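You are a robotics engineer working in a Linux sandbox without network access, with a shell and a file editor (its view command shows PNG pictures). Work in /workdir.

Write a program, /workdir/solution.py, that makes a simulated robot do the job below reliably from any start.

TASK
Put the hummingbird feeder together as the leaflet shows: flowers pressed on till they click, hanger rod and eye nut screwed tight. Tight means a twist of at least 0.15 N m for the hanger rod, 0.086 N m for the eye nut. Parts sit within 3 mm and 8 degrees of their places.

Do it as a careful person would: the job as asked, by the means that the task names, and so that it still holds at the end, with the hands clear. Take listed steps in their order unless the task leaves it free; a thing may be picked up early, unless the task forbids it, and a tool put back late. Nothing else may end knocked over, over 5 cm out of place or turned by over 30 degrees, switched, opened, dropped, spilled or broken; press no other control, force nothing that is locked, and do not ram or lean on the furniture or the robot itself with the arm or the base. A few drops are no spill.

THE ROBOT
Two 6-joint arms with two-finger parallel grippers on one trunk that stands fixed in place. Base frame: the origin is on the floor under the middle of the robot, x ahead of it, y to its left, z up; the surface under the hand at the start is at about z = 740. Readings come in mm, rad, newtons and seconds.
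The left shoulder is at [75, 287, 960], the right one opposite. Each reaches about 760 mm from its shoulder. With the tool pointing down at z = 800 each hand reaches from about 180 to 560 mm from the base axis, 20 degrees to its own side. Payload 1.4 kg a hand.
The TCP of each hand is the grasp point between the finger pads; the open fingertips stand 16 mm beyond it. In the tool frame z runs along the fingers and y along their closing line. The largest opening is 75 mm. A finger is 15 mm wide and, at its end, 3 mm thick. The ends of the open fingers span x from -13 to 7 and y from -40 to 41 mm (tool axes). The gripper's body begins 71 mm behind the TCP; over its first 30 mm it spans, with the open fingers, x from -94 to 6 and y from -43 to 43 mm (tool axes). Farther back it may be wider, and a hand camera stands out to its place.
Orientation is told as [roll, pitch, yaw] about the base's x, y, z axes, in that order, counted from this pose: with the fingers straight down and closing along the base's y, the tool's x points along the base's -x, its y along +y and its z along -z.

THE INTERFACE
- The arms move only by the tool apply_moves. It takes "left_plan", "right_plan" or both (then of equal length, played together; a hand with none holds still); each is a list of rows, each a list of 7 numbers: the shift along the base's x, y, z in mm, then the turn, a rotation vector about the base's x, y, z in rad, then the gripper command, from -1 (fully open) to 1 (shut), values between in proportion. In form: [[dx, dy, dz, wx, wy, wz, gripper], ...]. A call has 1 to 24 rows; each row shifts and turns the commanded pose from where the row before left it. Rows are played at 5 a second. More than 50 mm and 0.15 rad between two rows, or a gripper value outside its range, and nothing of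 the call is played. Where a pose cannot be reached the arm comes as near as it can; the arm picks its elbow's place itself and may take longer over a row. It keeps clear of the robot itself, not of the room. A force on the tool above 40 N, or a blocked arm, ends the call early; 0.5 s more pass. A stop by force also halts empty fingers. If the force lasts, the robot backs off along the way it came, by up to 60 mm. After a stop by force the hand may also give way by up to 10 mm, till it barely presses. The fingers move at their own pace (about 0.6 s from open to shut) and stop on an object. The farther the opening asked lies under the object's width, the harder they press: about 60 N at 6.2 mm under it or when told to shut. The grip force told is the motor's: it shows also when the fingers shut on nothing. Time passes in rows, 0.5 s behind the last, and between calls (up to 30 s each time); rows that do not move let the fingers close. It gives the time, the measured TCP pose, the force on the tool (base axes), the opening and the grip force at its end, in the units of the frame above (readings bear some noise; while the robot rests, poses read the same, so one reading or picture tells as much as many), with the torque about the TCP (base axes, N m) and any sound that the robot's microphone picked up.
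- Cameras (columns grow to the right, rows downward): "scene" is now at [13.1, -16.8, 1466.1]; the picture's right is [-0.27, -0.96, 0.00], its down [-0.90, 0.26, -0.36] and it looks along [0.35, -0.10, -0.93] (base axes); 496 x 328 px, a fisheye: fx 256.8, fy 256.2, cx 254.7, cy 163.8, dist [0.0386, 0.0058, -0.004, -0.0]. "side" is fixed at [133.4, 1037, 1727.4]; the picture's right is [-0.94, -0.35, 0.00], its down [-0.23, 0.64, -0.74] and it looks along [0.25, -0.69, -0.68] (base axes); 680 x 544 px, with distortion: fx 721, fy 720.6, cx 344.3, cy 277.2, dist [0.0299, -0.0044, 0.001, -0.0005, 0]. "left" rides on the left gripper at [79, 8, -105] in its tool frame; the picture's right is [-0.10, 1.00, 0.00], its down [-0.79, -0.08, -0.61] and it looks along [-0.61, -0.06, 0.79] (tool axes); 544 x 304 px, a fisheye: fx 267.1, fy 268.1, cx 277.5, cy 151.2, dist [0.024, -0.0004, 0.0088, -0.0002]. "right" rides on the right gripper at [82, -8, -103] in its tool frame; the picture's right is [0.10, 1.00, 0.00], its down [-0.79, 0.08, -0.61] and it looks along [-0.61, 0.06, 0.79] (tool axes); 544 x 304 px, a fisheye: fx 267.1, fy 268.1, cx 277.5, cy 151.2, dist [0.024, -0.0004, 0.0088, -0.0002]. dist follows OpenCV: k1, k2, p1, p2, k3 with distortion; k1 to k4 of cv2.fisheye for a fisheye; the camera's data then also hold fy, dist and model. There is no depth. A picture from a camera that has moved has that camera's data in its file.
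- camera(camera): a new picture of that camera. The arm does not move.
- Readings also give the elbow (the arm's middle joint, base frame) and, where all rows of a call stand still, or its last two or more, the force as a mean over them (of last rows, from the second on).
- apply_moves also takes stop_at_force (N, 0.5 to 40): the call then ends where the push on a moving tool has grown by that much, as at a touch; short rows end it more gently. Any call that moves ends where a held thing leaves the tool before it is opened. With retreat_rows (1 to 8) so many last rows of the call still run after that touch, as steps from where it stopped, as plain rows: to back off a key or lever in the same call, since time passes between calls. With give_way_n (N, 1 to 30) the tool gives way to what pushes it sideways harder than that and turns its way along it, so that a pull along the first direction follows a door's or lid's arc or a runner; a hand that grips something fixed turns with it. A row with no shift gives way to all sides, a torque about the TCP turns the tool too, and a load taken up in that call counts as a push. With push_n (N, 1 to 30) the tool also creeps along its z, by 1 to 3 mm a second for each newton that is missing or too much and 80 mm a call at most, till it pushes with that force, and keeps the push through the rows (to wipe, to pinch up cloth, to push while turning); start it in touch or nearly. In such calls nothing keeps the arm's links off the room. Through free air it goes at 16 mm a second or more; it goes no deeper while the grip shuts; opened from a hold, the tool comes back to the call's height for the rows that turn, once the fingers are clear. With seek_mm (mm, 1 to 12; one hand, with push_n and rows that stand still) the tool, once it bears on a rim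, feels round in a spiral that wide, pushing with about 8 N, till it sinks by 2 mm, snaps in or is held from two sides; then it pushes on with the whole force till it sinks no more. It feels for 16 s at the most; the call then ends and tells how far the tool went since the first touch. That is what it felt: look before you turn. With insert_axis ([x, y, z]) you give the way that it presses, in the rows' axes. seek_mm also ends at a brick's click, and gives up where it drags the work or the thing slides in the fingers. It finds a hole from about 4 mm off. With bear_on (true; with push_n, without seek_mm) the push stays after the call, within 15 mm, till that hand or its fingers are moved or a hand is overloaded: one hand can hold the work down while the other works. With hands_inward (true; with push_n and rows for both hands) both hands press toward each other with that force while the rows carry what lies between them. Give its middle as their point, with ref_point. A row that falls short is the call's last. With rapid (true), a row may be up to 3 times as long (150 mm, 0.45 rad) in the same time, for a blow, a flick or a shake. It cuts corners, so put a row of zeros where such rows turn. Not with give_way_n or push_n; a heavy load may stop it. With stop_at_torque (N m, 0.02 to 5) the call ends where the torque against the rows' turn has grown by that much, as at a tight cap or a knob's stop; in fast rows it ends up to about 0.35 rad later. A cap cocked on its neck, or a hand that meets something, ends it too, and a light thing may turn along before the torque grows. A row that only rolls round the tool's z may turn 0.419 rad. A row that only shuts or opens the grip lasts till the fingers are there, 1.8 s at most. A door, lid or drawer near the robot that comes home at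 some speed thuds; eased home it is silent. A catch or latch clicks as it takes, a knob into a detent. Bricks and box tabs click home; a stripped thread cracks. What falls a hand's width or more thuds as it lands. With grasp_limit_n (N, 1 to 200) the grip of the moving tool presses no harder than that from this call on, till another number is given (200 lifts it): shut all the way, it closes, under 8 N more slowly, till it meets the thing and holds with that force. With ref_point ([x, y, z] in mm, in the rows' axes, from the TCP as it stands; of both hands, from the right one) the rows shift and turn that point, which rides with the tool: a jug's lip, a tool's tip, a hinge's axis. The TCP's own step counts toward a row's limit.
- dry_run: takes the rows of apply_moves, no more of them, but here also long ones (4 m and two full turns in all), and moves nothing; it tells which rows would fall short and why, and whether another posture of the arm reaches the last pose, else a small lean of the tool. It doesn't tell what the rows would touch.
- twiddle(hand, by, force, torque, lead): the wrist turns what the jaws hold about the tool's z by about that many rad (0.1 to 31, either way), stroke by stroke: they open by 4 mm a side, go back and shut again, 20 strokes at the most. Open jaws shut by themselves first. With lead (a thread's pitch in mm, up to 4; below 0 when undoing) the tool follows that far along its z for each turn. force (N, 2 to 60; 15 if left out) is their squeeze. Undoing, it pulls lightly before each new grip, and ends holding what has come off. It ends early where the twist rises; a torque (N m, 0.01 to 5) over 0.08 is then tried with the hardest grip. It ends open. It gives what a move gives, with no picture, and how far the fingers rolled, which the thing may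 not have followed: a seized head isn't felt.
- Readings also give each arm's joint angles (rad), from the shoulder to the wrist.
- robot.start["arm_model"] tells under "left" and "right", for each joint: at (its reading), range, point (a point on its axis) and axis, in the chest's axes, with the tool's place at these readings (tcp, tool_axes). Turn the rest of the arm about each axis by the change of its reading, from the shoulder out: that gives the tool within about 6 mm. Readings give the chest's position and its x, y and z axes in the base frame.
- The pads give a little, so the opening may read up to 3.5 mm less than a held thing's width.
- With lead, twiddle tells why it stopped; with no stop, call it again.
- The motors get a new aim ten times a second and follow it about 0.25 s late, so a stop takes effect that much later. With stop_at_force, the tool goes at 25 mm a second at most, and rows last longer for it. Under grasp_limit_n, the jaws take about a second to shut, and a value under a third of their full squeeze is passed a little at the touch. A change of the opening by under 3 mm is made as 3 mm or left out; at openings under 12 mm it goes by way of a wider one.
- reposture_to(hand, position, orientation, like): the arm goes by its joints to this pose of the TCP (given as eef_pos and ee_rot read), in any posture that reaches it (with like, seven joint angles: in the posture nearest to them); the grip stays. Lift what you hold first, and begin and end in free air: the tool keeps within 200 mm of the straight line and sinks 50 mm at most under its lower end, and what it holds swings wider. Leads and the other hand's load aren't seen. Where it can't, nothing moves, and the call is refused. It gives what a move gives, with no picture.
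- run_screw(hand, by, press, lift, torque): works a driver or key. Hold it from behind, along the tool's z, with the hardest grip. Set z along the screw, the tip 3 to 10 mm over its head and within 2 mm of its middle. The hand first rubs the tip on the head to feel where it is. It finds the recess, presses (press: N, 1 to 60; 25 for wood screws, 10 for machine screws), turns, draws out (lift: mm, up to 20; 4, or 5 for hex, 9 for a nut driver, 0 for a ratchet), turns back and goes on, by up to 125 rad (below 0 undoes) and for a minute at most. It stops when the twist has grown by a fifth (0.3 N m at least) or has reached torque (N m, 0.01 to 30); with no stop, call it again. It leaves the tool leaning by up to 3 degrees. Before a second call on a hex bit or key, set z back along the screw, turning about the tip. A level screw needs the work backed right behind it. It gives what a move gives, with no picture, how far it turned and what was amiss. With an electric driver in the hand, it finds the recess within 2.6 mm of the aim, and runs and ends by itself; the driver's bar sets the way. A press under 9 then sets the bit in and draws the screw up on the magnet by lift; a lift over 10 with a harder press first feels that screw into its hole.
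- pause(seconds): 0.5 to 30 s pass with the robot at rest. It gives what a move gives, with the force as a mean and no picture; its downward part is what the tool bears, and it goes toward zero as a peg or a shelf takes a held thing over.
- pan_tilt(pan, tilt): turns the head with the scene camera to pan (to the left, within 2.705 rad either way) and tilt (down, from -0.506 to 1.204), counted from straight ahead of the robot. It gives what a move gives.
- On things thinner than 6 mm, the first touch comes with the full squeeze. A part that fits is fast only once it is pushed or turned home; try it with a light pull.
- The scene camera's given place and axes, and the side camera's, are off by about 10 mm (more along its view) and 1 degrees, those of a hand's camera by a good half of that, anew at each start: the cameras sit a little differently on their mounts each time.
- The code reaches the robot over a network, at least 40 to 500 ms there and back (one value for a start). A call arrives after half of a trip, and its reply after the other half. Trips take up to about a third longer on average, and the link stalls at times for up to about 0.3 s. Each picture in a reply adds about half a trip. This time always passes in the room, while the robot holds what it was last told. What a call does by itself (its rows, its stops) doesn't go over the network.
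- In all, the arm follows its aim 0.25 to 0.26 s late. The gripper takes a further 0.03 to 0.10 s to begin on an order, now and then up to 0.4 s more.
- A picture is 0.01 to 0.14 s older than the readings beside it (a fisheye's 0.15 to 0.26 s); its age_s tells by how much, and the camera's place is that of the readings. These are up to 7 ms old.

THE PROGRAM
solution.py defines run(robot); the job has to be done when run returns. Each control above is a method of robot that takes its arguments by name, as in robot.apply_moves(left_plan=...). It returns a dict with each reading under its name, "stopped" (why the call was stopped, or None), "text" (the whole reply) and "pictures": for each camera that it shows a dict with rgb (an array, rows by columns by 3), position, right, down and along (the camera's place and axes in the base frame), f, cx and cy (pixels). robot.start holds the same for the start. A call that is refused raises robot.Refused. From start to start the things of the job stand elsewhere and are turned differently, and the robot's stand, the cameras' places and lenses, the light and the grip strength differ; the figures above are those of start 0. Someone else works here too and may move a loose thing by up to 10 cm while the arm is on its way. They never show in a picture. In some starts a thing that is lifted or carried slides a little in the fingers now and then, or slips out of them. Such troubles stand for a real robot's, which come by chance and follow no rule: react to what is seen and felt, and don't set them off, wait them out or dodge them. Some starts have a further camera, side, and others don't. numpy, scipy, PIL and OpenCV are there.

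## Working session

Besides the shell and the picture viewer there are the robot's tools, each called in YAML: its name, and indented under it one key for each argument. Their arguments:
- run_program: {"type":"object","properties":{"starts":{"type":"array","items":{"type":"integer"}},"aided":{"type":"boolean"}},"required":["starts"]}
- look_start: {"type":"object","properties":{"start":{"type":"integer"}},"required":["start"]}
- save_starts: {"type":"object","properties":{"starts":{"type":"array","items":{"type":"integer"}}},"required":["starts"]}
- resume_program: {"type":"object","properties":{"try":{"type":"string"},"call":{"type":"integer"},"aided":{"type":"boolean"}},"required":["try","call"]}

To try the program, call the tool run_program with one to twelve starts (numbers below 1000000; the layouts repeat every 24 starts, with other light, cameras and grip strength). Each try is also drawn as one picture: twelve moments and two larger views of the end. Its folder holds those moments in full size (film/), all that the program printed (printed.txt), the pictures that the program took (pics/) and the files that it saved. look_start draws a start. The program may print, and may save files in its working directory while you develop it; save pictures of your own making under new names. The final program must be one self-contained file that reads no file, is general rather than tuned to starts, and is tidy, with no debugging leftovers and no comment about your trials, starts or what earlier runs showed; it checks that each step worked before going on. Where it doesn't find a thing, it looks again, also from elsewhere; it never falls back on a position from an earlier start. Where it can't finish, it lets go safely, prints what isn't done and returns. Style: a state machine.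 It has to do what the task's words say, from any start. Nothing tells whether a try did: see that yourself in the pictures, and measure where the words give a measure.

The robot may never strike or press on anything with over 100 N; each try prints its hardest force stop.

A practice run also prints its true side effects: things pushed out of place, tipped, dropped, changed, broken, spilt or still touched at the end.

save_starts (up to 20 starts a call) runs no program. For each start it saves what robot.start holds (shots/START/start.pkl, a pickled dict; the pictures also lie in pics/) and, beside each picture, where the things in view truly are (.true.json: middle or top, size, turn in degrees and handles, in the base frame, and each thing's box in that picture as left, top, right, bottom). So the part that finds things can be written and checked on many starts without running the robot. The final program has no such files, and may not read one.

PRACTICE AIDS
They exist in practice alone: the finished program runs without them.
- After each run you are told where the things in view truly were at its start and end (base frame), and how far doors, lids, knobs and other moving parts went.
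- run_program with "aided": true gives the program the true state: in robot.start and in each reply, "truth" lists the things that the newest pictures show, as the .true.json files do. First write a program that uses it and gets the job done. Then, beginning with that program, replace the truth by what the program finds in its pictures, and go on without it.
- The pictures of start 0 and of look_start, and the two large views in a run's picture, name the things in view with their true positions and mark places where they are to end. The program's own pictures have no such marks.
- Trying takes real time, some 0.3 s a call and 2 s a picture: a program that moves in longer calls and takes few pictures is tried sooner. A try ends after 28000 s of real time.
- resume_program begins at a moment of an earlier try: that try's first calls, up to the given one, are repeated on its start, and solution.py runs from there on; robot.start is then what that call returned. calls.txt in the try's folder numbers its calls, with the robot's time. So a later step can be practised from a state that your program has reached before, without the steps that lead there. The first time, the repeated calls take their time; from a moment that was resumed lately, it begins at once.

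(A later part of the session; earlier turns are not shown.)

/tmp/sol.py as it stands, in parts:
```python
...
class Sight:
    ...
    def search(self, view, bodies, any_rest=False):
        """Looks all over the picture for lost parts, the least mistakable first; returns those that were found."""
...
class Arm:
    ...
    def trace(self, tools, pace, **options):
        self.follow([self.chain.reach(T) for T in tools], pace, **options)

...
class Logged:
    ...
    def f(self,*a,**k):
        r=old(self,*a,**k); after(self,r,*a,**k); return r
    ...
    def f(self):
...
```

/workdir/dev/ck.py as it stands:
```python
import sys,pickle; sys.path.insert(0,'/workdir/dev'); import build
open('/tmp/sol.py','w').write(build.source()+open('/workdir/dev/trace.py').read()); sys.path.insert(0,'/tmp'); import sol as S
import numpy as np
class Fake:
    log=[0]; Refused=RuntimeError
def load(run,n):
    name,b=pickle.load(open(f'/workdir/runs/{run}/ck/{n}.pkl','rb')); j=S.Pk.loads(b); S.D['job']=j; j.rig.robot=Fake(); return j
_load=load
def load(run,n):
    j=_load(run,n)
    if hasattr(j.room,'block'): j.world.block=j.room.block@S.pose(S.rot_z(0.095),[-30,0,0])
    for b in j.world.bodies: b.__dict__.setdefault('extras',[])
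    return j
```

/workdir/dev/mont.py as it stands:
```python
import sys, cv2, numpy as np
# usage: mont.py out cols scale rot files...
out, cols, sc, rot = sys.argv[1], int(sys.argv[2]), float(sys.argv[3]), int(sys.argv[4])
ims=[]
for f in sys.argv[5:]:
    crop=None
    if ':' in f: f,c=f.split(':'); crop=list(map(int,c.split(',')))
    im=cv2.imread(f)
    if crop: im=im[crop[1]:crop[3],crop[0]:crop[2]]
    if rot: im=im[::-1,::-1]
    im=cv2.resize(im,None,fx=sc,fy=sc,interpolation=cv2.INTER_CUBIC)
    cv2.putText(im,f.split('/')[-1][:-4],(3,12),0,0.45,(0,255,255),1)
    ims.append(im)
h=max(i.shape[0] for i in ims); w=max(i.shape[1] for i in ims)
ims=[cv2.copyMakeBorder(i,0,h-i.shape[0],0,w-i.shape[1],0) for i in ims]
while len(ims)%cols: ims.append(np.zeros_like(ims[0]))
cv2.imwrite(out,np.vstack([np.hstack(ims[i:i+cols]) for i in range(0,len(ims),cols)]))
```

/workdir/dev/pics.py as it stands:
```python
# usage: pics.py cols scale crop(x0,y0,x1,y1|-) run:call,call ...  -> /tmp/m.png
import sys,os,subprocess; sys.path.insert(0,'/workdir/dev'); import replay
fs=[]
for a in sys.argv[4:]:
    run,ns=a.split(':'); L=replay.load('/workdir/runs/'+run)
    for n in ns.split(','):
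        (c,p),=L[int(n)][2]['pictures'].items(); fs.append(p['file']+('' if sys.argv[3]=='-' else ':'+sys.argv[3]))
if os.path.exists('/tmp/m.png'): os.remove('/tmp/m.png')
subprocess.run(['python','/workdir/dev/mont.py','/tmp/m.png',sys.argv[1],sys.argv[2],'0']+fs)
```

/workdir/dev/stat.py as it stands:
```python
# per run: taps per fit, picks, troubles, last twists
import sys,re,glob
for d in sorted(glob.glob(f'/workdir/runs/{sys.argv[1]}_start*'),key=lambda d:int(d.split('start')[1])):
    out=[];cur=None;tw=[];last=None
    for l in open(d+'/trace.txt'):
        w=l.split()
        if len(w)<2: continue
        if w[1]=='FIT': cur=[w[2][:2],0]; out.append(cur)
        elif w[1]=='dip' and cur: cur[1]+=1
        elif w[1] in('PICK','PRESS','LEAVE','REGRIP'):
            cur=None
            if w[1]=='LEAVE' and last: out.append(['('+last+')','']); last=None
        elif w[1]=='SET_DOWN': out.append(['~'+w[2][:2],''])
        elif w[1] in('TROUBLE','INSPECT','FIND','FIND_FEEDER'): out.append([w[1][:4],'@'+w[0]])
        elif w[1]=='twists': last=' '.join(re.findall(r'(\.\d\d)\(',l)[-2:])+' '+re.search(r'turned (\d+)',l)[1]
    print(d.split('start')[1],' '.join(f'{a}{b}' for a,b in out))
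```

```bash
cd /workdir && for f in runs/02[0-9]_start*/trace.txt runs/032_start*/trace.txt; do awk -v f=$f '$2 ~ /^[A-Z_]+$/ && $2!="TROUBLE" {s=$1" "$2" "$3} /left the tool/ && /TROUBLE/ {print f, $1, "in", s}' $f; done | sed 's/runs.//; s/.trace.txt//' ; python dev/stat.py 032
```

```text
020_start13 47 in 46 SET_DOWN dish
020_start13 594 in 593 SET_DOWN nut
020_start13 806 in 795 PICK nut
020_start23 554 in 553 SET_DOWN nut
021_start11 523 in 522 FIT guar
021_start9 102 in 101 FIT ring
021_start9 122 in 121 FIT ring
023_start73 65 in 63 SET_DOWN dish
023_start80 500 in 487 PICK guar
023_start88 767 in 765 SET_DOWN nut
032_start189 116 in 114 FIT ring
032_start22 560 in 541 PICK rod
032_start73 116 in 114 FIT cove
032_start82 586 in 584 SET_DOWN nut
032_start88 94 in 81 PICK cove
11 ~di ri1 ~co co1 fl1 ~fl fl1 fl1 fl1 ~fl fl1 INSP@333 ~ro ro1 (.29 .33 38) gu2 mo1 INSP@591 ~nu INSP@615 ~nu nu1 (.21 .21 38)
22 ~di ri1 co16 TROU@293 fl1 ~fl fl1 fl1 TROU@431 fl1 fl3 INSP@511 ~ro TROU@560 ro1 (.34 .36 39) gu1 mo1 ~nu ~nu nu1 (.24 .23 38)
33 ~fl ~di ri1 co1 fl1 fl1 fl1 ~fl fl1 ~fl fl1 INSP@339 ~ro ro1 (.30 .34 38) gu1 mo1 INSP@616 TROU@624 ~nu FIND@656 INSP@660 ~nu nu1 (.14 .25 38)
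73 ~co ~di ri1 co0 TROU@116 co1 fl1 fl1 fl1 INSP@244 ~fl fl1 ~fl fl1 ~ro ro1 (.33 .34 39) gu1 ~mo mo1 ~nu ~nu nu1 (.22 .27 38)
82 ~di ri1 co1 fl1 ~fl fl1 fl1 fl1 fl1 INSP@277 ~ro ro1 (.31 .32 38) gu1 INSP@492 ~mo mo1 ~nu ~nu TROU@586 FIND@590 ~nu nu1 (.18 .23 38)
88 ~di ri1 TROU@94 co6 fl1 ~fl fl4 fl1 fl1 fl2 ~ro ro1 (.29 .29 40) gu1 mo1 INSP@682 INSP@703 ~nu ~nu nu1 (.24 .22 39)
91 ~di ri1 co1 fl1 fl1 fl1 fl1 fl1 INSP@275 ~ro ro1 (.33 .34 39) ~gu gu1 mo0 TROU@523 ~mo mo1 ~nu nu1 (.24 .21 38)
114 ~di ri1 co1 ~fl fl2 TROU@175 TROU@194 TROU@212 TROU@229 TROU@248 TROU@265 TROU@283 TROU@302 TROU@320 TROU@340 TROU@363 TROU@382
123 ~di ri1 co2 fl1 INSP@157 ~fl fl1 fl1 ~fl fl1 fl1 ~ro ro1 (.32 .30 38) gu1 ~mo mo1 ~nu nu1 (.23 .23 38)
158 ~fl ~di ri1 co1 fl1 TROU@163 fl1 ~fl fl2 ~fl fl1 fl1 ~ro ro1 (.30 .32 38) gu1 ~mo mo1 ~nu ~nu nu1 (.23 .27 38)
164 ~fl ~di ri1 co1 TROU@130 fl1 fl1 TROU@205 ~fl fl1 fl1 ~fl fl1 ~ro ro1 (.33 .30 38) gu1 mo1 ~nu ~nu nu1 (.25 .23 38)
189 ~co ~fl ~di ri0 TROU@116 ri1 co2 fl1 fl1 fl1 ~fl fl1 INSP@330 INSP@345 ~fl fl1 INSP@399 ~ro ro1 (.29 .31 38) gu1 mo1 ~nu nu1 (.29 .26 38)
```

```bash
cd /workdir && awk '/FIT cove/{p=1} /PICK flow/{if(p)exit} p' runs/032_start22/trace.txt | cut -c1-190 | grep -v glide | head -80
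```

```text
 100 FIT cove t=172 
 103   look right 0.1s cove:0.85/37/0.2 ring:0.89/146/1.7 dish:0.84/39/0.9 +4  inhand [ 1.2 -0.1 26.2] [   -0.7     6.7 -1000. ] 
 106   look right 0.1s ring:0.93/57/1.2 cove:0.88/48/0.1 +3  inhand [ 1.3 -0.1 26.1] [   -1.8     7.  -1000. ] rel -0.23 0.00 h 79.50 tilt -1 3
 116   settled [  0.3   0.1   1.   -9.4   1.3 -17.4] rel 0.44 1.01 h 75.82 tilt -1 -9
 117   dip rel -1.37 -1.37 h 72.09 tilt 6 2 [-1.0, -2.4, 0.0]
 118   look right 0.1s ring:0.91/72/1.0 cove:0.85/46/0.2 +3  inhand [ 1.3 -0.  26.1] [   -2.2     6.4 -1000. ] rel -1.84 -1.69 h 71.86 tilt 7 4
 120   look right 0.1s ring:0.92/57/0.9 cove:0.87/48/0.0 +3  inhand [ 1.3 -0.  26.1] [   -2.5     6.4 -1000. ] rel -1.77 -0.06 h 80.33 tilt 5 3
 128   settled [  0.2   0.5  -0.3  -0.7   6.2 -10.6] rel 0.78 0.86 h 77.09 tilt -6 -1
 129   dip rel -1.23 -2.29 h 72.25 tilt 3 13 [-1.9, -3.1, 1.2]
 130   look right 0.1s ring:0.94/74/0.7 cove:0.85/48/0.3 +3  inhand [ 1.3 -0.  26.1] [   -2.7     5.9 -1000. ] rel -1.07 -2.94 h 72.27 tilt 4 14
 132   look right 0.1s ring:0.93/60/2.3 cove:0.86/47/0.1 +3  inhand [ 1.3 -0.  26.1] [   -2.8     6.  -1000. ] rel -1.36 -1.41 h 76.60 tilt 4 10
 142   settled [ -0.3   0.1   0.5  -0.8   4.4 -18.5] rel 1.27 1.29 h 76.25 tilt -4 -1
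 143   dip rel 0.54 0.35 h 71.63 tilt 1 5 [-0.6, -0.9, 1.2]
 144   look right 0.1s ring:0.94/69/0.5 cove:0.87/48/0.1 +3  inhand [ 1.3 -0.  26.1] [   -2.7     5.9 -1000. ] rel 0.51 0.09 h 71.79 tilt 0 5
 146   look right 0.1s ring:0.92/65/0.8 cove:0.88/51/0.1 +3  inhand [ 1.3 -0.  26. ] [   -2.6     6.  -1000. ] rel -0.71 -0.17 h 76.17 tilt 0 5
 147   settled [0.4 0.6 1.2 1.4 3.2 8.7] rel -0.16 1.04 h 75.65 tilt -3 1
 148   dip rel -1.30 -0.79 h 70.23 tilt 5 13 [-1.8, -3.9, 0.0]
 150   look right 0.1s ring:0.95/107/3.4 cove:0.88/49/0.1 +3  inhand [ 1.3 -0.  26. ] [   -2.5     5.9 -1000. ] rel -1.03 -0.34 h 53.06 tilt -1 1
 152   look right 0.1s ring:0.90/62/2.5 cove:0.89/48/0.1 +3  inhand [ 1.3 -0.  26. ] [   -2.3     5.9 -1000. ] rel -0.77 0.45 h 77.35 tilt 1 4
 160   settled [-0.3 -0.5 -0.4 -2.5  4.1 -2.9] rel 0.77 2.18 h 77.24 tilt -4 -2
 161   dip rel -0.55 -0.38 h 70.87 tilt 4 12 [-1.6, -2.1, 0.2]
 162   look right 0.1s ring:0.93/72/0.9 cove:0.85/48/0.2 +3  inhand [ 1.3 -0.  26. ] [   -2.      5.6 -1000. ] rel -1.20 -0.76 h 70.63 tilt 6 13
 164   look right 0.1s ring:0.91/64/1.1 cove:0.87/51/0.2 +3  inhand [ 1.3 -0.  26. ] [   -1.9     5.6 -1000. ] rel -0.28 0.54 h 75.08 tilt 3 6
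 176   settled [ 2.   2.   1.7 10.9 -2.5 87.1] rel -1.53 0.47 h 75.15 tilt 3 11
 177   dip rel -1.82 -0.40 h 73.30 tilt 4 14 [-0.1, -0.8, 1.1]
 178   look right 0.1s ring:0.92/73/1.1 cove:0.84/47/0.2 +3  inhand [ 1.3 -0.  26. ] [   -1.7     5.4 -1000. ] rel -1.26 -1.36 h 73.13 tilt 4 15
 180   look right 0.1s ring:0.94/64/0.7 cove:0.86/49/0.1 +3  inhand [ 1.3 -0.  26. ] [   -1.5     5.4 -1000. ] rel 1.59 -2.57 h 75.77 tilt 2 5
 186   settled [-0.1 -0.2  0.2 -6.9  4.6 86.1] rel 0.58 2.63 h 76.61 tilt -5 -7
 187   dip rel 0.02 1.21 h 72.19 tilt -2 0 [0.0, -0.2, 0.7]
 188   look right 0.1s ring:0.91/73/0.8 cove:0.86/50/0.1 +3  inhand [ 1.3 -0.  26. ] [   -1.5     5.3 -1000. ] rel -0.60 1.04 h 71.96 tilt -1 1
 190   look right 0.1s ring:0.95/62/0.4 cove:0.89/49/0.2 +3  inhand [ 1.3 -0.  26. ] [   -1.4     5.3 -1000. ] rel 2.20 0.10 h 75.74 tilt -3 -3
 198   settled [-0.1  0.3 -0.3 -4.7  3.3  5.4] rel 1.78 -0.11 h 77.14 tilt -3 -5
 199   dip rel 0.79 -1.69 h 71.45 tilt 4 5 [-3.9, -4.1, 0.9]
 200   look right 0.1s ring:0.92/71/0.4 cove:0.86/47/0.1 +3  inhand [ 1.3 -0.  26. ] [   -1.3     5.2 -1000. ] rel 0.72 -1.45 h 71.51 tilt 3 5
 203   look right 0.1s cove:0.87/38/0.1 ring:0.89/149/1.2 dish:0.88/39/0.5 +4  inhand [ 1.3 -0.  26. ] [   -1.     5. -1000.] 
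 206   look right 0.1s ring:0.93/60/0.9 cove:0.87/50/0.2 +3  inhand [ 1.3 -0.  26. ] [   -1.     5. -1000.] rel -0.77 -0.06 h 77.37 tilt 1 2
 211   settled [  0.3   0.4  -0.   -1.5   2.6 -10.4] rel 0.43 0.78 h 76.85 tilt -3 -2
 212   dip rel -0.79 -1.12 h 71.35 tilt 5 9 [-0.8, -0.9, 0.0]
 213   look right 0.1s ring:0.93/73/0.5 cove:0.83/48/0.3 +3  inhand [ 1.3  0.  26. ] [   -0.9     4.8 -1000. ] rel -1.08 -1.31 h 71.29 tilt 5 10
 215   look right 0.2s ring:0.93/64/0.9 cove:0.89/48/0.1 +3  inhand [ 1.3  0.  26. ] [   -0.9     4.8 -1000. ] rel -1.15 -0.78 h 74.81 tilt 4 7
 220   settled [  0.1   0.4   0.4  -0.5   1.7 -15.7] rel 1.10 1.22 h 76.36 tilt -2 -1
 221   dip rel 0.16 0.35 h 74.26 tilt 1 4 [0.6, 0.1, 0.8]
 222   look right 0.1s ring:0.93/64/1.4 cove:0.85/49/0.1 +3  inhand [ 1.3  0.  26. ] [   -0.8     4.7 -1000. ] rel -0.15 -0.06 h 73.90 tilt 1 5
 224   look right 0.1s ring:0.93/63/1.0 cove:0.87/51/0.0 +3  inhand [ 1.3  0.  26. ] [   -0.9     4.6 -1000. ] rel -0.12 0.72 h 76.73 tilt -1 1
 236   settled [ -0.3  -1.1  -0.3 -12.1   8.3  46.7] rel -0.29 3.53 h 77.08 tilt -9 -12
 237   dip rel -2.00 1.17 h 70.77 tilt -2 2 [-1.0, -2.5, 1.1]
 239   look right 0.1s ring:0.93/112/2.5 cove:0.88/49/0.1 +3  inhand [ 1.3  0.  26. ] [   -0.9     4.6 -1000. ] rel -1.01 -0.41 h 53.11 tilt 0 2
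 241   look right 0.1s ring:0.91/76/3.3 cove:0.85/49/0.2 +3  inhand [ 1.3  0.  26. ] [   -0.8     4.4 -1000. ] rel -1.77 -1.16 h 70.73 tilt 5 6
 242   settled [ -0.1  -0.4  -0.5 -14.3   8.5 -53.5] rel 2.36 0.56 h 77.31 tilt -8 -15
 243   dip rel -0.06 -3.68 h 71.97 tilt 2 2 [-3.7, -6.6, 0.2]
 244   look right 0.1s ring:0.94/71/0.8 cove:0.84/48/0.2 +3  inhand [ 1.3  0.  26. ] [   -0.7     4.3 -1000. ] rel -0.37 -3.55 h 72.16 tilt 3 2
 246   look right 0.1s ring:0.91/58/0.7 cove:0.90/49/0.1 +3  inhand [ 1.3  0.  26. ] [   -0.6     4.3 -1000. ] rel -0.42 0.25 h 79.83 tilt -1 -4
 252   settled [  0.3  -0.1   0.3  -1.1  12.  -15.2] rel 1.94 0.20 h 76.50 tilt -12 -1
 253   dip rel -0.01 -3.23 h 72.34 tilt -5 12 [-2.9, -3.6, 1.0]
 254   look right 0.1s ring:0.92/74/0.8 cove:0.86/51/0.1 +3  inhand [ 1.3  0.  26. ] [   -0.6     4.3 -1000. ] rel 0.76 -3.26 h 72.26 tilt -5 11
 256   look right 0.1s ring:0.95/58/1.3 cove:0.88/51/0.1 +3  inhand [ 1.3  0.  26. ] [   -0.4     4.2 -1000. ] rel 1.70 1.41 h 79.63 tilt -6 -4
 262   settled [ -0.   -0.6  -1.4   0.5   4.7 -17.2] rel 2.22 1.01 h 78.20 tilt -5 0
 263   dip rel 0.18 -2.55 h 70.81 tilt 6 18 [-2.9, -4.3, 1.4]
 264   look right 0.1s ring:0.93/77/1.0 cove:0.88/47/0.1 +3  inhand [ 1.3  0.  26. ] [   -0.4     4.2 -1000. ] rel -0.09 -1.75 h 71.02 tilt 6 17
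 266   look right 0.1s ring:0.92/71/2.6 cove:0.85/50/0.2 +3  inhand [ 1.3  0.  26. ] [   -0.3     4.1 -1000. ] rel -1.85 0.18 h 71.55 tilt 10 12
 276   settled [  0.6   0.5   0.9  -0.9   3.6 -71. ] rel 1.86 0.22 h 75.88 tilt -4 -1
 277   dip rel 0.11 -1.91 h 71.88 tilt 3 8 [-2.2, -3.0, 0.6]
 278   look right 0.1s ring:0.93/74/0.9 cove:0.85/48/0.2 +3  inhand [ 1.3  0.  26. ] [   -0.3     4.1 -1000. ] rel 0.87 -2.13 h 71.72 tilt 3 9
 280   look right 0.1s ring:0.92/66/0.7 cove:0.86/49/0.1 +3  inhand [ 1.3  0.  26. ] [   -0.3     4.  -1000. ] rel -2.24 -0.38 h 74.48 tilt 5 5
 285   settled [  0.2   0.3  -0.1  -6.1   1.7 -31.9] rel 0.53 2.67 h 76.86 tilt -2 -6
 286   dip rel -0.80 0.74 h 70.51 tilt 6 7 [-1.6, -4.4, 0.0]
 287 LEAVE cove t=425 
 288   fingers 37.8 38.1 0.0 rel -1.94 -0.60 h 35.49 tilt 4 6
 290   look right 0.1s ring:0.89/141/0.7 dish:0.68/12/1.3 cove:0.87/46/1.4 +4   rel -0.76 0.74 h 35.87 tilt -1 6
```

```bash
cd /workdir && awk '($1>=147 && $1<=152)||($1>=236 && $1<=241)||($1>=285&&$1<=288)' runs/032_start22/trace.txt | cut -c1-190; awk '/FIT cove/{p=1} /PICK flow/{if(p)exit} p' runs/032_start88/trace.txt | cut -c1-150 | grep -E 'dip|glide.*h [3-6]' | head; cat > /tmp/a.py <<'E'
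import sys; sys.path.insert(0,'/workdir/dev')
from ck import *
import glob
np.set_printoptions(precision=0,suppress=True,linewidth=200)
for d in sorted(glob.glob('/workdir/runs/032_start*')):
    ns=sorted(int(f.split('/')[-1][:-4]) for f in glob.glob(d+'/ck/*'))
    n=[x for x in ns if x>280][0]
    j=load(d.split('/')[-1],n)
    print(d[-8:],j.planner.site,*[(s[0],(a.trail*1e3).round().tolist()) for s,a in j.arms.items()])
E
python /tmp/a.py | sed 's/\.0//g'
```

```text
 147   settled [0.4 0.6 1.2 1.4 3.2 8.7] rel -0.16 1.04 h 75.65 tilt -3 1
 148   dip rel -1.30 -0.79 h 70.23 tilt 5 13 [-1.8, -3.9, 0.0]
 149   glide [  0.7  -0.9 -17.8] rel -2.05 0.07 h 51.65 tilt 1 2 [3.2, 4.5, 12.8]
 150   look right 0.1s ring:0.95/107/3.4 cove:0.88/49/0.1 +3  inhand [ 1.3 -0.  26. ] [   -2.5     5.9 -1000. ] rel -1.03 -0.34 h 53.06 tilt -1 1
 151   glide [ 1.3 -0.7  0.1] rel -1.37 0.56 h 78.45 tilt 1 4 [-0.4, -0.2, -2.8]
 152   look right 0.1s ring:0.90/62/2.5 cove:0.89/48/0.1 +3  inhand [ 1.3 -0.  26. ] [   -2.3     5.9 -1000. ] rel -0.77 0.45 h 77.35 tilt 1 4
 236   settled [ -0.3  -1.1  -0.3 -12.1   8.3  46.7] rel -0.29 3.53 h 77.08 tilt -9 -12
 237   dip rel -2.00 1.17 h 70.77 tilt -2 2 [-1.0, -2.5, 1.1]
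 238   glide [  0.2   0.7 -18.3] rel -2.23 0.38 h 52.07 tilt 1 2 [1.7, 2.3, 11.4]
 239   look right 0.1s ring:0.93/112/2.5 cove:0.88/49/0.1 +3  inhand [ 1.3  0.  26. ] [   -0.9     4.6 -1000. ] rel -1.01 -0.41 h 53.11 tilt 0 2
 240   glide [1.8 1.1 6.4] rel -1.89 -1.20 h 72.10 tilt 4 5 [0.8, 1.0, -3.3]
 241   look right 0.1s ring:0.91/76/3.3 cove:0.85/49/0.2 +3  inhand [ 1.3  0.  26. ] [   -0.8     4.4 -1000. ] rel -1.77 -1.16 h 70.73 tilt 5 6
 285   settled [  0.2   0.3  -0.1  -6.1   1.7 -31.9] rel 0.53 2.67 h 76.86 tilt -2 -6
 286   dip rel -0.80 0.74 h 70.51 tilt 6 7 [-1.6, -4.4, 0.0]
 287   glide [ 1.   1.2 -1.7] rel -1.94 -0.60 h 35.49 tilt 4 6 [0.4, -1.2, 3.6]
 287 LEAVE cove t=425 
 288   fingers 37.8 38.1 0.0 rel -1.94 -0.60 h 35.49 tilt 4 6
 122   dip rel 0.32 0.37 h 72.75 tilt 1 9 [-2.3, -2.3, -0.4]
 133   dip rel -0.91 -1.10 h 71.38 tilt 1 12 [-1.9, -2.8, 0.1]
 142   dip rel 0.02 1.42 h 74.10 tilt -6 0 [-0.1, -1.0, 0.7]
 147   dip rel 1.28 0.60 h 74.93 tilt -3 2 [-0.6, -0.2, 1.5]
 152   dip rel 0.71 -0.44 h 73.83 tilt -2 1 [-1.2, -2.0, -0.4]
 163   dip rel -2.38 -1.51 h 70.52 tilt 7 13 [-3.6, -5.1, -0.2]
 164   glide [ 2.   1.7 -2.1] rel -4.45 -3.39 h 35.91 tilt 4 7 [0.1, -0.2, 2.3]
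_start11 [300.   0.] ('l', [[-4, -20, -19, -10, -11, -13], [7, 23, 14, 9, 10, 3]]) ('r', [[-5, -28, -16, -18, -9, -9], [4, 25, 12, 7, 4, 9]])
start114 [300.  50.] ('l', [[-6, -22, -17, -8, -9, -4], [1, 20, 7, 11, 7, 9]]) ('r', [[-6, -36, -11, -13, -9, -10], [7, 22, 14, 11, 8, 10]])
start123 [300.   0.] ('l', [[-5, -21, -20, -11, -11, -6], [3, 22, 14, 6, 4, 7]]) ('r', [[-7, -26, -13, -15, -13, -8], [5, 21, 13, 8, 9, 6]])
start158 [300.  80.] ('l', [[-9, -18, -16, -4, -12, -8], [4, 21, 8, 10, 1, 7]]) ('r', [[-2, -32, -7, -7, -7, -13], [4, 19, 18, 19, 9, 8]])
start164 [300. -10.] ('l', [[-4, -19, -12, -9, -9, -9], [6, 18, 10, 10, 5, 14]]) ('r', [[-6, -32, -12, -11, -14, -8], [7, 17, 13, 5, 9, 12]])
start189 [300.   0.] ('l', [[-7, -20, -14, -7, -6, -11], [2, 19, 13, 8, 9, 10]]) ('r', [[-5, -28, -24, -2, -8, -6], [4, 29, -1, 14, 7, 13]])
_start22 [300.  80.] ('l', [[-11, -19, -20, -3, -12, -9], [3, 21, 8, 11, 3, 5]]) ('r', [[-2, -19, -39, 10, -10, -9], [7, 25, -8, 26, 10, 5]])
_start33 [300.   0.] ('l', [[-5, -22, -13, -14, -9, -7], [4, 25, 16, 7, 4, 10]]) ('r', [[-6, -25, -18, -9, -11, -9], [7, 24, 5, 15, 7, 12]])
_start73 [300.   0.] ('l', [[-7, -21, -15, -4, -11, -16], [4, 14, 5, 10, 7, -3]]) ('r', [[-5, -26, -13, -12, -8, -12], [5, 25, 12, 9, 7, 10]])
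_start82 [300.  80.] ('l', [[-7, -18, -11, -20, -11, -11], [4, 22, 12, 5, 10, 8]]) ('r', [[-10, -22, -15, -9, -12, -15], [4, 27, 15, 7, 1, 7]])
_start88 [300.  80.] ('l', [[-5, -50, 5, -16, -9, 0], [3, 5, 35, 8, 4, 14]]) ('r', [[-4, -26, -15, -9, -11, -9], [2, 19, 8, 8, 5, 10]])
_start91 [340.  10.] ('l', [[-6, -18, -13, -12, -13, -13], [5, 21, 13, 7, 12, 9]]) ('r', [[-4, -23, -21, -16, -9, -13], [4, 30, 12, 10, 7, 9]])
```

```bash
cd /workdir && cat > /tmp/a.py <<'E'
import re,glob,numpy as np
ent=dict(ring=35.6,cove=73,flow=14.6,rod=73,guar=90,moat=105,nut=105)
rows=[];picks=[]
for f in sorted(glob.glob('runs/02[13]_start*/trace.txt')+glob.glob('runs/032_start*/trace.txt')):
    st=None;L=open(f).read().split('\n')
    for i,l in enumerate(L):
        w=l.split()
        if len(w)>2 and w[1].isupper() and w[1]!='TROUBLE': st=(w[1],w[2][:4])
        if len(w)>1 and w[1]=='dip':
            fz=float(re.search(r', (\S+)\]$',l)[1])
            if st[0]=='FIT':
                m=re.search(r' h (\S+)',l)
                if m: rows.append((st[1],float(m[1])-ent[st[1]],fz))
            else: picks.append(fz)
for k in ent:
    r=np.array([x[1:] for x in rows if x[0]==k]); 
    print(k,len(r),'in: h',np.percentile(r[r[:,0]<-2.2,0],[0,10,50,90]).round(1),'fz',np.percentile(r[r[:,0]<-2.2,1],[0,10,50,90,100]).round(1))
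    print('   miss',' '.join(f'{a:.1f}/{b:.1f}' for a,b in r[r[:,0]>=-2.2]))
print(np.percentile(picks,[0,10,25,50,75,90,100]),len(picks))
E
python /tmp/a.py
```

```text
ring 34 in: h [-8.2 -7.8 -6.3 -5. ] fz [-0.2  0.3  1.   1.4  2.4]
   miss 
cove 57 in: h [-9.4 -6.7 -4.8 -2.5] fz [-0.6 -0.2  0.4  1.1  1.4]
   miss -0.9/0.0 -0.8/1.2 -1.4/1.2 -2.1/0.2 0.3/1.1 -0.8/0.7 -1.5/0.9 -1.7/0.0 1.3/0.8 -1.0/0.2 -0.7/1.0 -2.2/1.4 -1.1/0.6 -0.2/-0.4 -1.6/0.1 1.1/0.7 1.9/1.5 0.8/-0.4
flow 174 in: h [-7.3 -6.  -5.2 -3.6] fz [-0.3  0.6  1.6  2.8  6. ]
   miss 0.2/4.9 -0.5/5.3 -0.2/1.9 -1.9/0.5 -1.4/0.2 -1.1/1.3 -1.4/1.9 -1.3/1.2 -0.7/1.6 -2.1/1.4
rod 32 in: h [-7.4 -6.8 -5.4 -3.8] fz [-0.5 -0.2  0.7  1.4  1.5]
   miss -2.1/1.6 -1.8/2.1
guar 31 in: h [-9.7 -8.4 -7.1 -4.2] fz [-1.9 -1.3 -0.4  0.8  1.5]
   miss -2.0/0.4
moat 31 in: h [-13.1  -7.8  -5.6  -3.7] fz [-0.9 -0.8  0.4  1.3  1.7]
   miss -1.9/0.7
nut 30 in: h [-6.1 -5.  -4.3 -3.8] fz [-0.1  0.4  1.3  2.   2.2]
   miss 
[1.3  2.24 2.85 3.4  4.   4.94 7.  ] 43
```

```bash
cd /workdir && for a in 22:293 22:431 158:163 164:130 164:205 91:523 33:624; do s=${a%:*}; n=${a#*:}; echo "== $a"; awk -v n=$n '$1>=n-4 && $1<=n+5' runs/032_start$s/trace.txt | cut -c1-170; done; python dev/pics.py 3 1 - 032_start22:293,431 032_start158:163 032_start164:130,205 032_start91:523 032_start33:624
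```

```text
== 22:293
 290   look right 0.1s ring:0.89/141/0.7 dish:0.68/12/1.3 cove:0.87/46/1.4 +4   rel -0.76 0.74 h 35.87 tilt -1 6
 290 PICK flow2 t=429 right rest None hold [ 0.   0.  17.5] lean 0.00 cant 0.00 cost 0.0 
 293   look right 0.1s flow2:0.50/75/1.7X +3 lost flow2  
 293 TROUBLE Trouble('the flower is not to be seen where it should be')
 293 RECOVER flow2 t=435 
 295   glide [-2.6 -1.3 -1.4]  [1.1, 0.5, -2.1]
 296   look right 0.4s  +4   
 296 PICK flow2 t=440 right rest None hold [ 0.   0.  17.5] lean 0.00 cant 0.00 cost 0.1 
 298   look right 0.1s flow2:0.75/71/0.4 +5   
== 22:431
 428   look right 0.2s flow1:0.48/75/1.1 +3   
 431   look right 0.1s flow1:0.49/82/1.4X +2 lost flow1  
 431 TROUBLE Trouble('the flower is not to be seen where it should be')
 431 RECOVER flow1 t=656 
 433   glide [-1.   0.5 -0.7]  [0.6, 0.3, -2.8]
 434   look right 0.4s  +3   
 434 PICK flow1 t=662 right rest None hold [ 0.   0.  17.5] lean 0.00 cant 0.00 cost 0.3 
 436   look right 0.0s flow1:0.82/81/0.6 +2   
== 158:163
 163   look right 0.1s flow5:0.00/77/0.0X +1 lost flow5  
 163 TROUBLE Trouble('the flower is not to be seen where it should be')
 163 RECOVER flow5 t=294 
 165   glide [ 0.1 -0.6  2. ]  [-0.8, -0.3, -1.5]
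 166   look right 0.3s  +4   
 166 PICK flow5 t=299 right rest None hold [ 0.   0.  17.5] lean 0.00 cant 0.00 cost 0.1 
 168   look right 0.1s flow5:0.59/74/1.1 +4   
== 164:130
 126   fingers 37.8 37.7 0.0 rel -1.66 -1.83 h 35.02 tilt 5 7
 128   look right 0.1s ring:0.86/165/2.3 dish:0.53/19/0.9 cove:0.92/54/1.6 +3   rel -0.76 -0.62 h 36.08 tilt -3 -2
 128 PICK flow3 t=217 right rest None hold [ 0.   0.  17.5] lean 0.00 cant 0.00 cost 0.0 
 130   look right 0.2s flow3:0.50/72/1.2X +4 lost flow3  
 130 TROUBLE Trouble('the flower is not to be seen where it should be')
 130 RECOVER flow3 t=221 
 132   glide [-0.2  0.1 -0.6]  [0.1, 1.2, -2.1]
 133   look right 0.4s  +4   
 133 PICK flow3 t=226 right rest None hold [ 0.   0.  17.5] lean 0.00 cant 0.00 cost 0.1 
== 164:205
 205   look right 0.1s flow5:0.00/88/0.0X +0 lost flow5  
 205 TROUBLE Trouble('the flower is not to be seen where it should be')
 205 RECOVER flow5 t=350 
 207   glide [-0.6 -2.   7.2]  [2.5, 1.5, -2.4]
 208   look right 0.3s  +1   
 208 PICK flow5 t=354 right rest 0 hold [ 0.   0.  17.5] lean 0.70 cant 0.00 cost 1.9 
 210   look right 0.1s flow5:0.73/87/2.5 +1   
== 91:523
 519   look right 0.0s moat:0.81/64/0.1 +1  inhand [-1.3  0.1 21.8] [    3.5    -2.6 -1000. ] 
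 519 FIT moat t=1054 
 523   look right 0.1s guar:0.80/44/1.9 rod:0.80/17/0.9 moat:0.49/63/2.0X +2  inhand [-1.3  0.1 21.8] [    3.4    -2.5 -1000. ] rel -1.03 2.31 h 120.77 tilt -1 -4
 523 TROUBLE Trouble('the ant moat is not to be seen where it should be')
 523 RECOVER moat t=1068 
 525   glide [ 0.1 -0.2  1.1] rel -1.24 2.99 h 130.01 tilt -5 -7 [-3.9, -4.8, -2.4]
 525 SET_DOWN moat t=1072 
 525   berth [ 370 -200] [ -0.  -0. -10.]
 528   look right 0.0s moat:0.77/63/0.6 +2  inhand [ 0.  -0.  21.7] [   -1.2     1.5 -1000. ] 
== 33:624
 621   look left 0.0s nut:0.63/185/2.8 +1   
 624   look left 0.1s nut:0.48/182/1.7X +0 lost nut  
 624 TROUBLE Trouble('the eye nut is not to be seen where it should be')
 624 RECOVER nut t=1231 
 626   glide [-2.9  0.8  2.2]  [8.9, 0.9, -1.1]
 627   look left 0.5s  +1   
 627 PICK nut t=1236 left rest 1 hold [ 0. -2. 24.] lean 0.80 cant 0.00 cost 5.1 
 629   look left 0.0s nut:0.63/210/3.5 +1   
```

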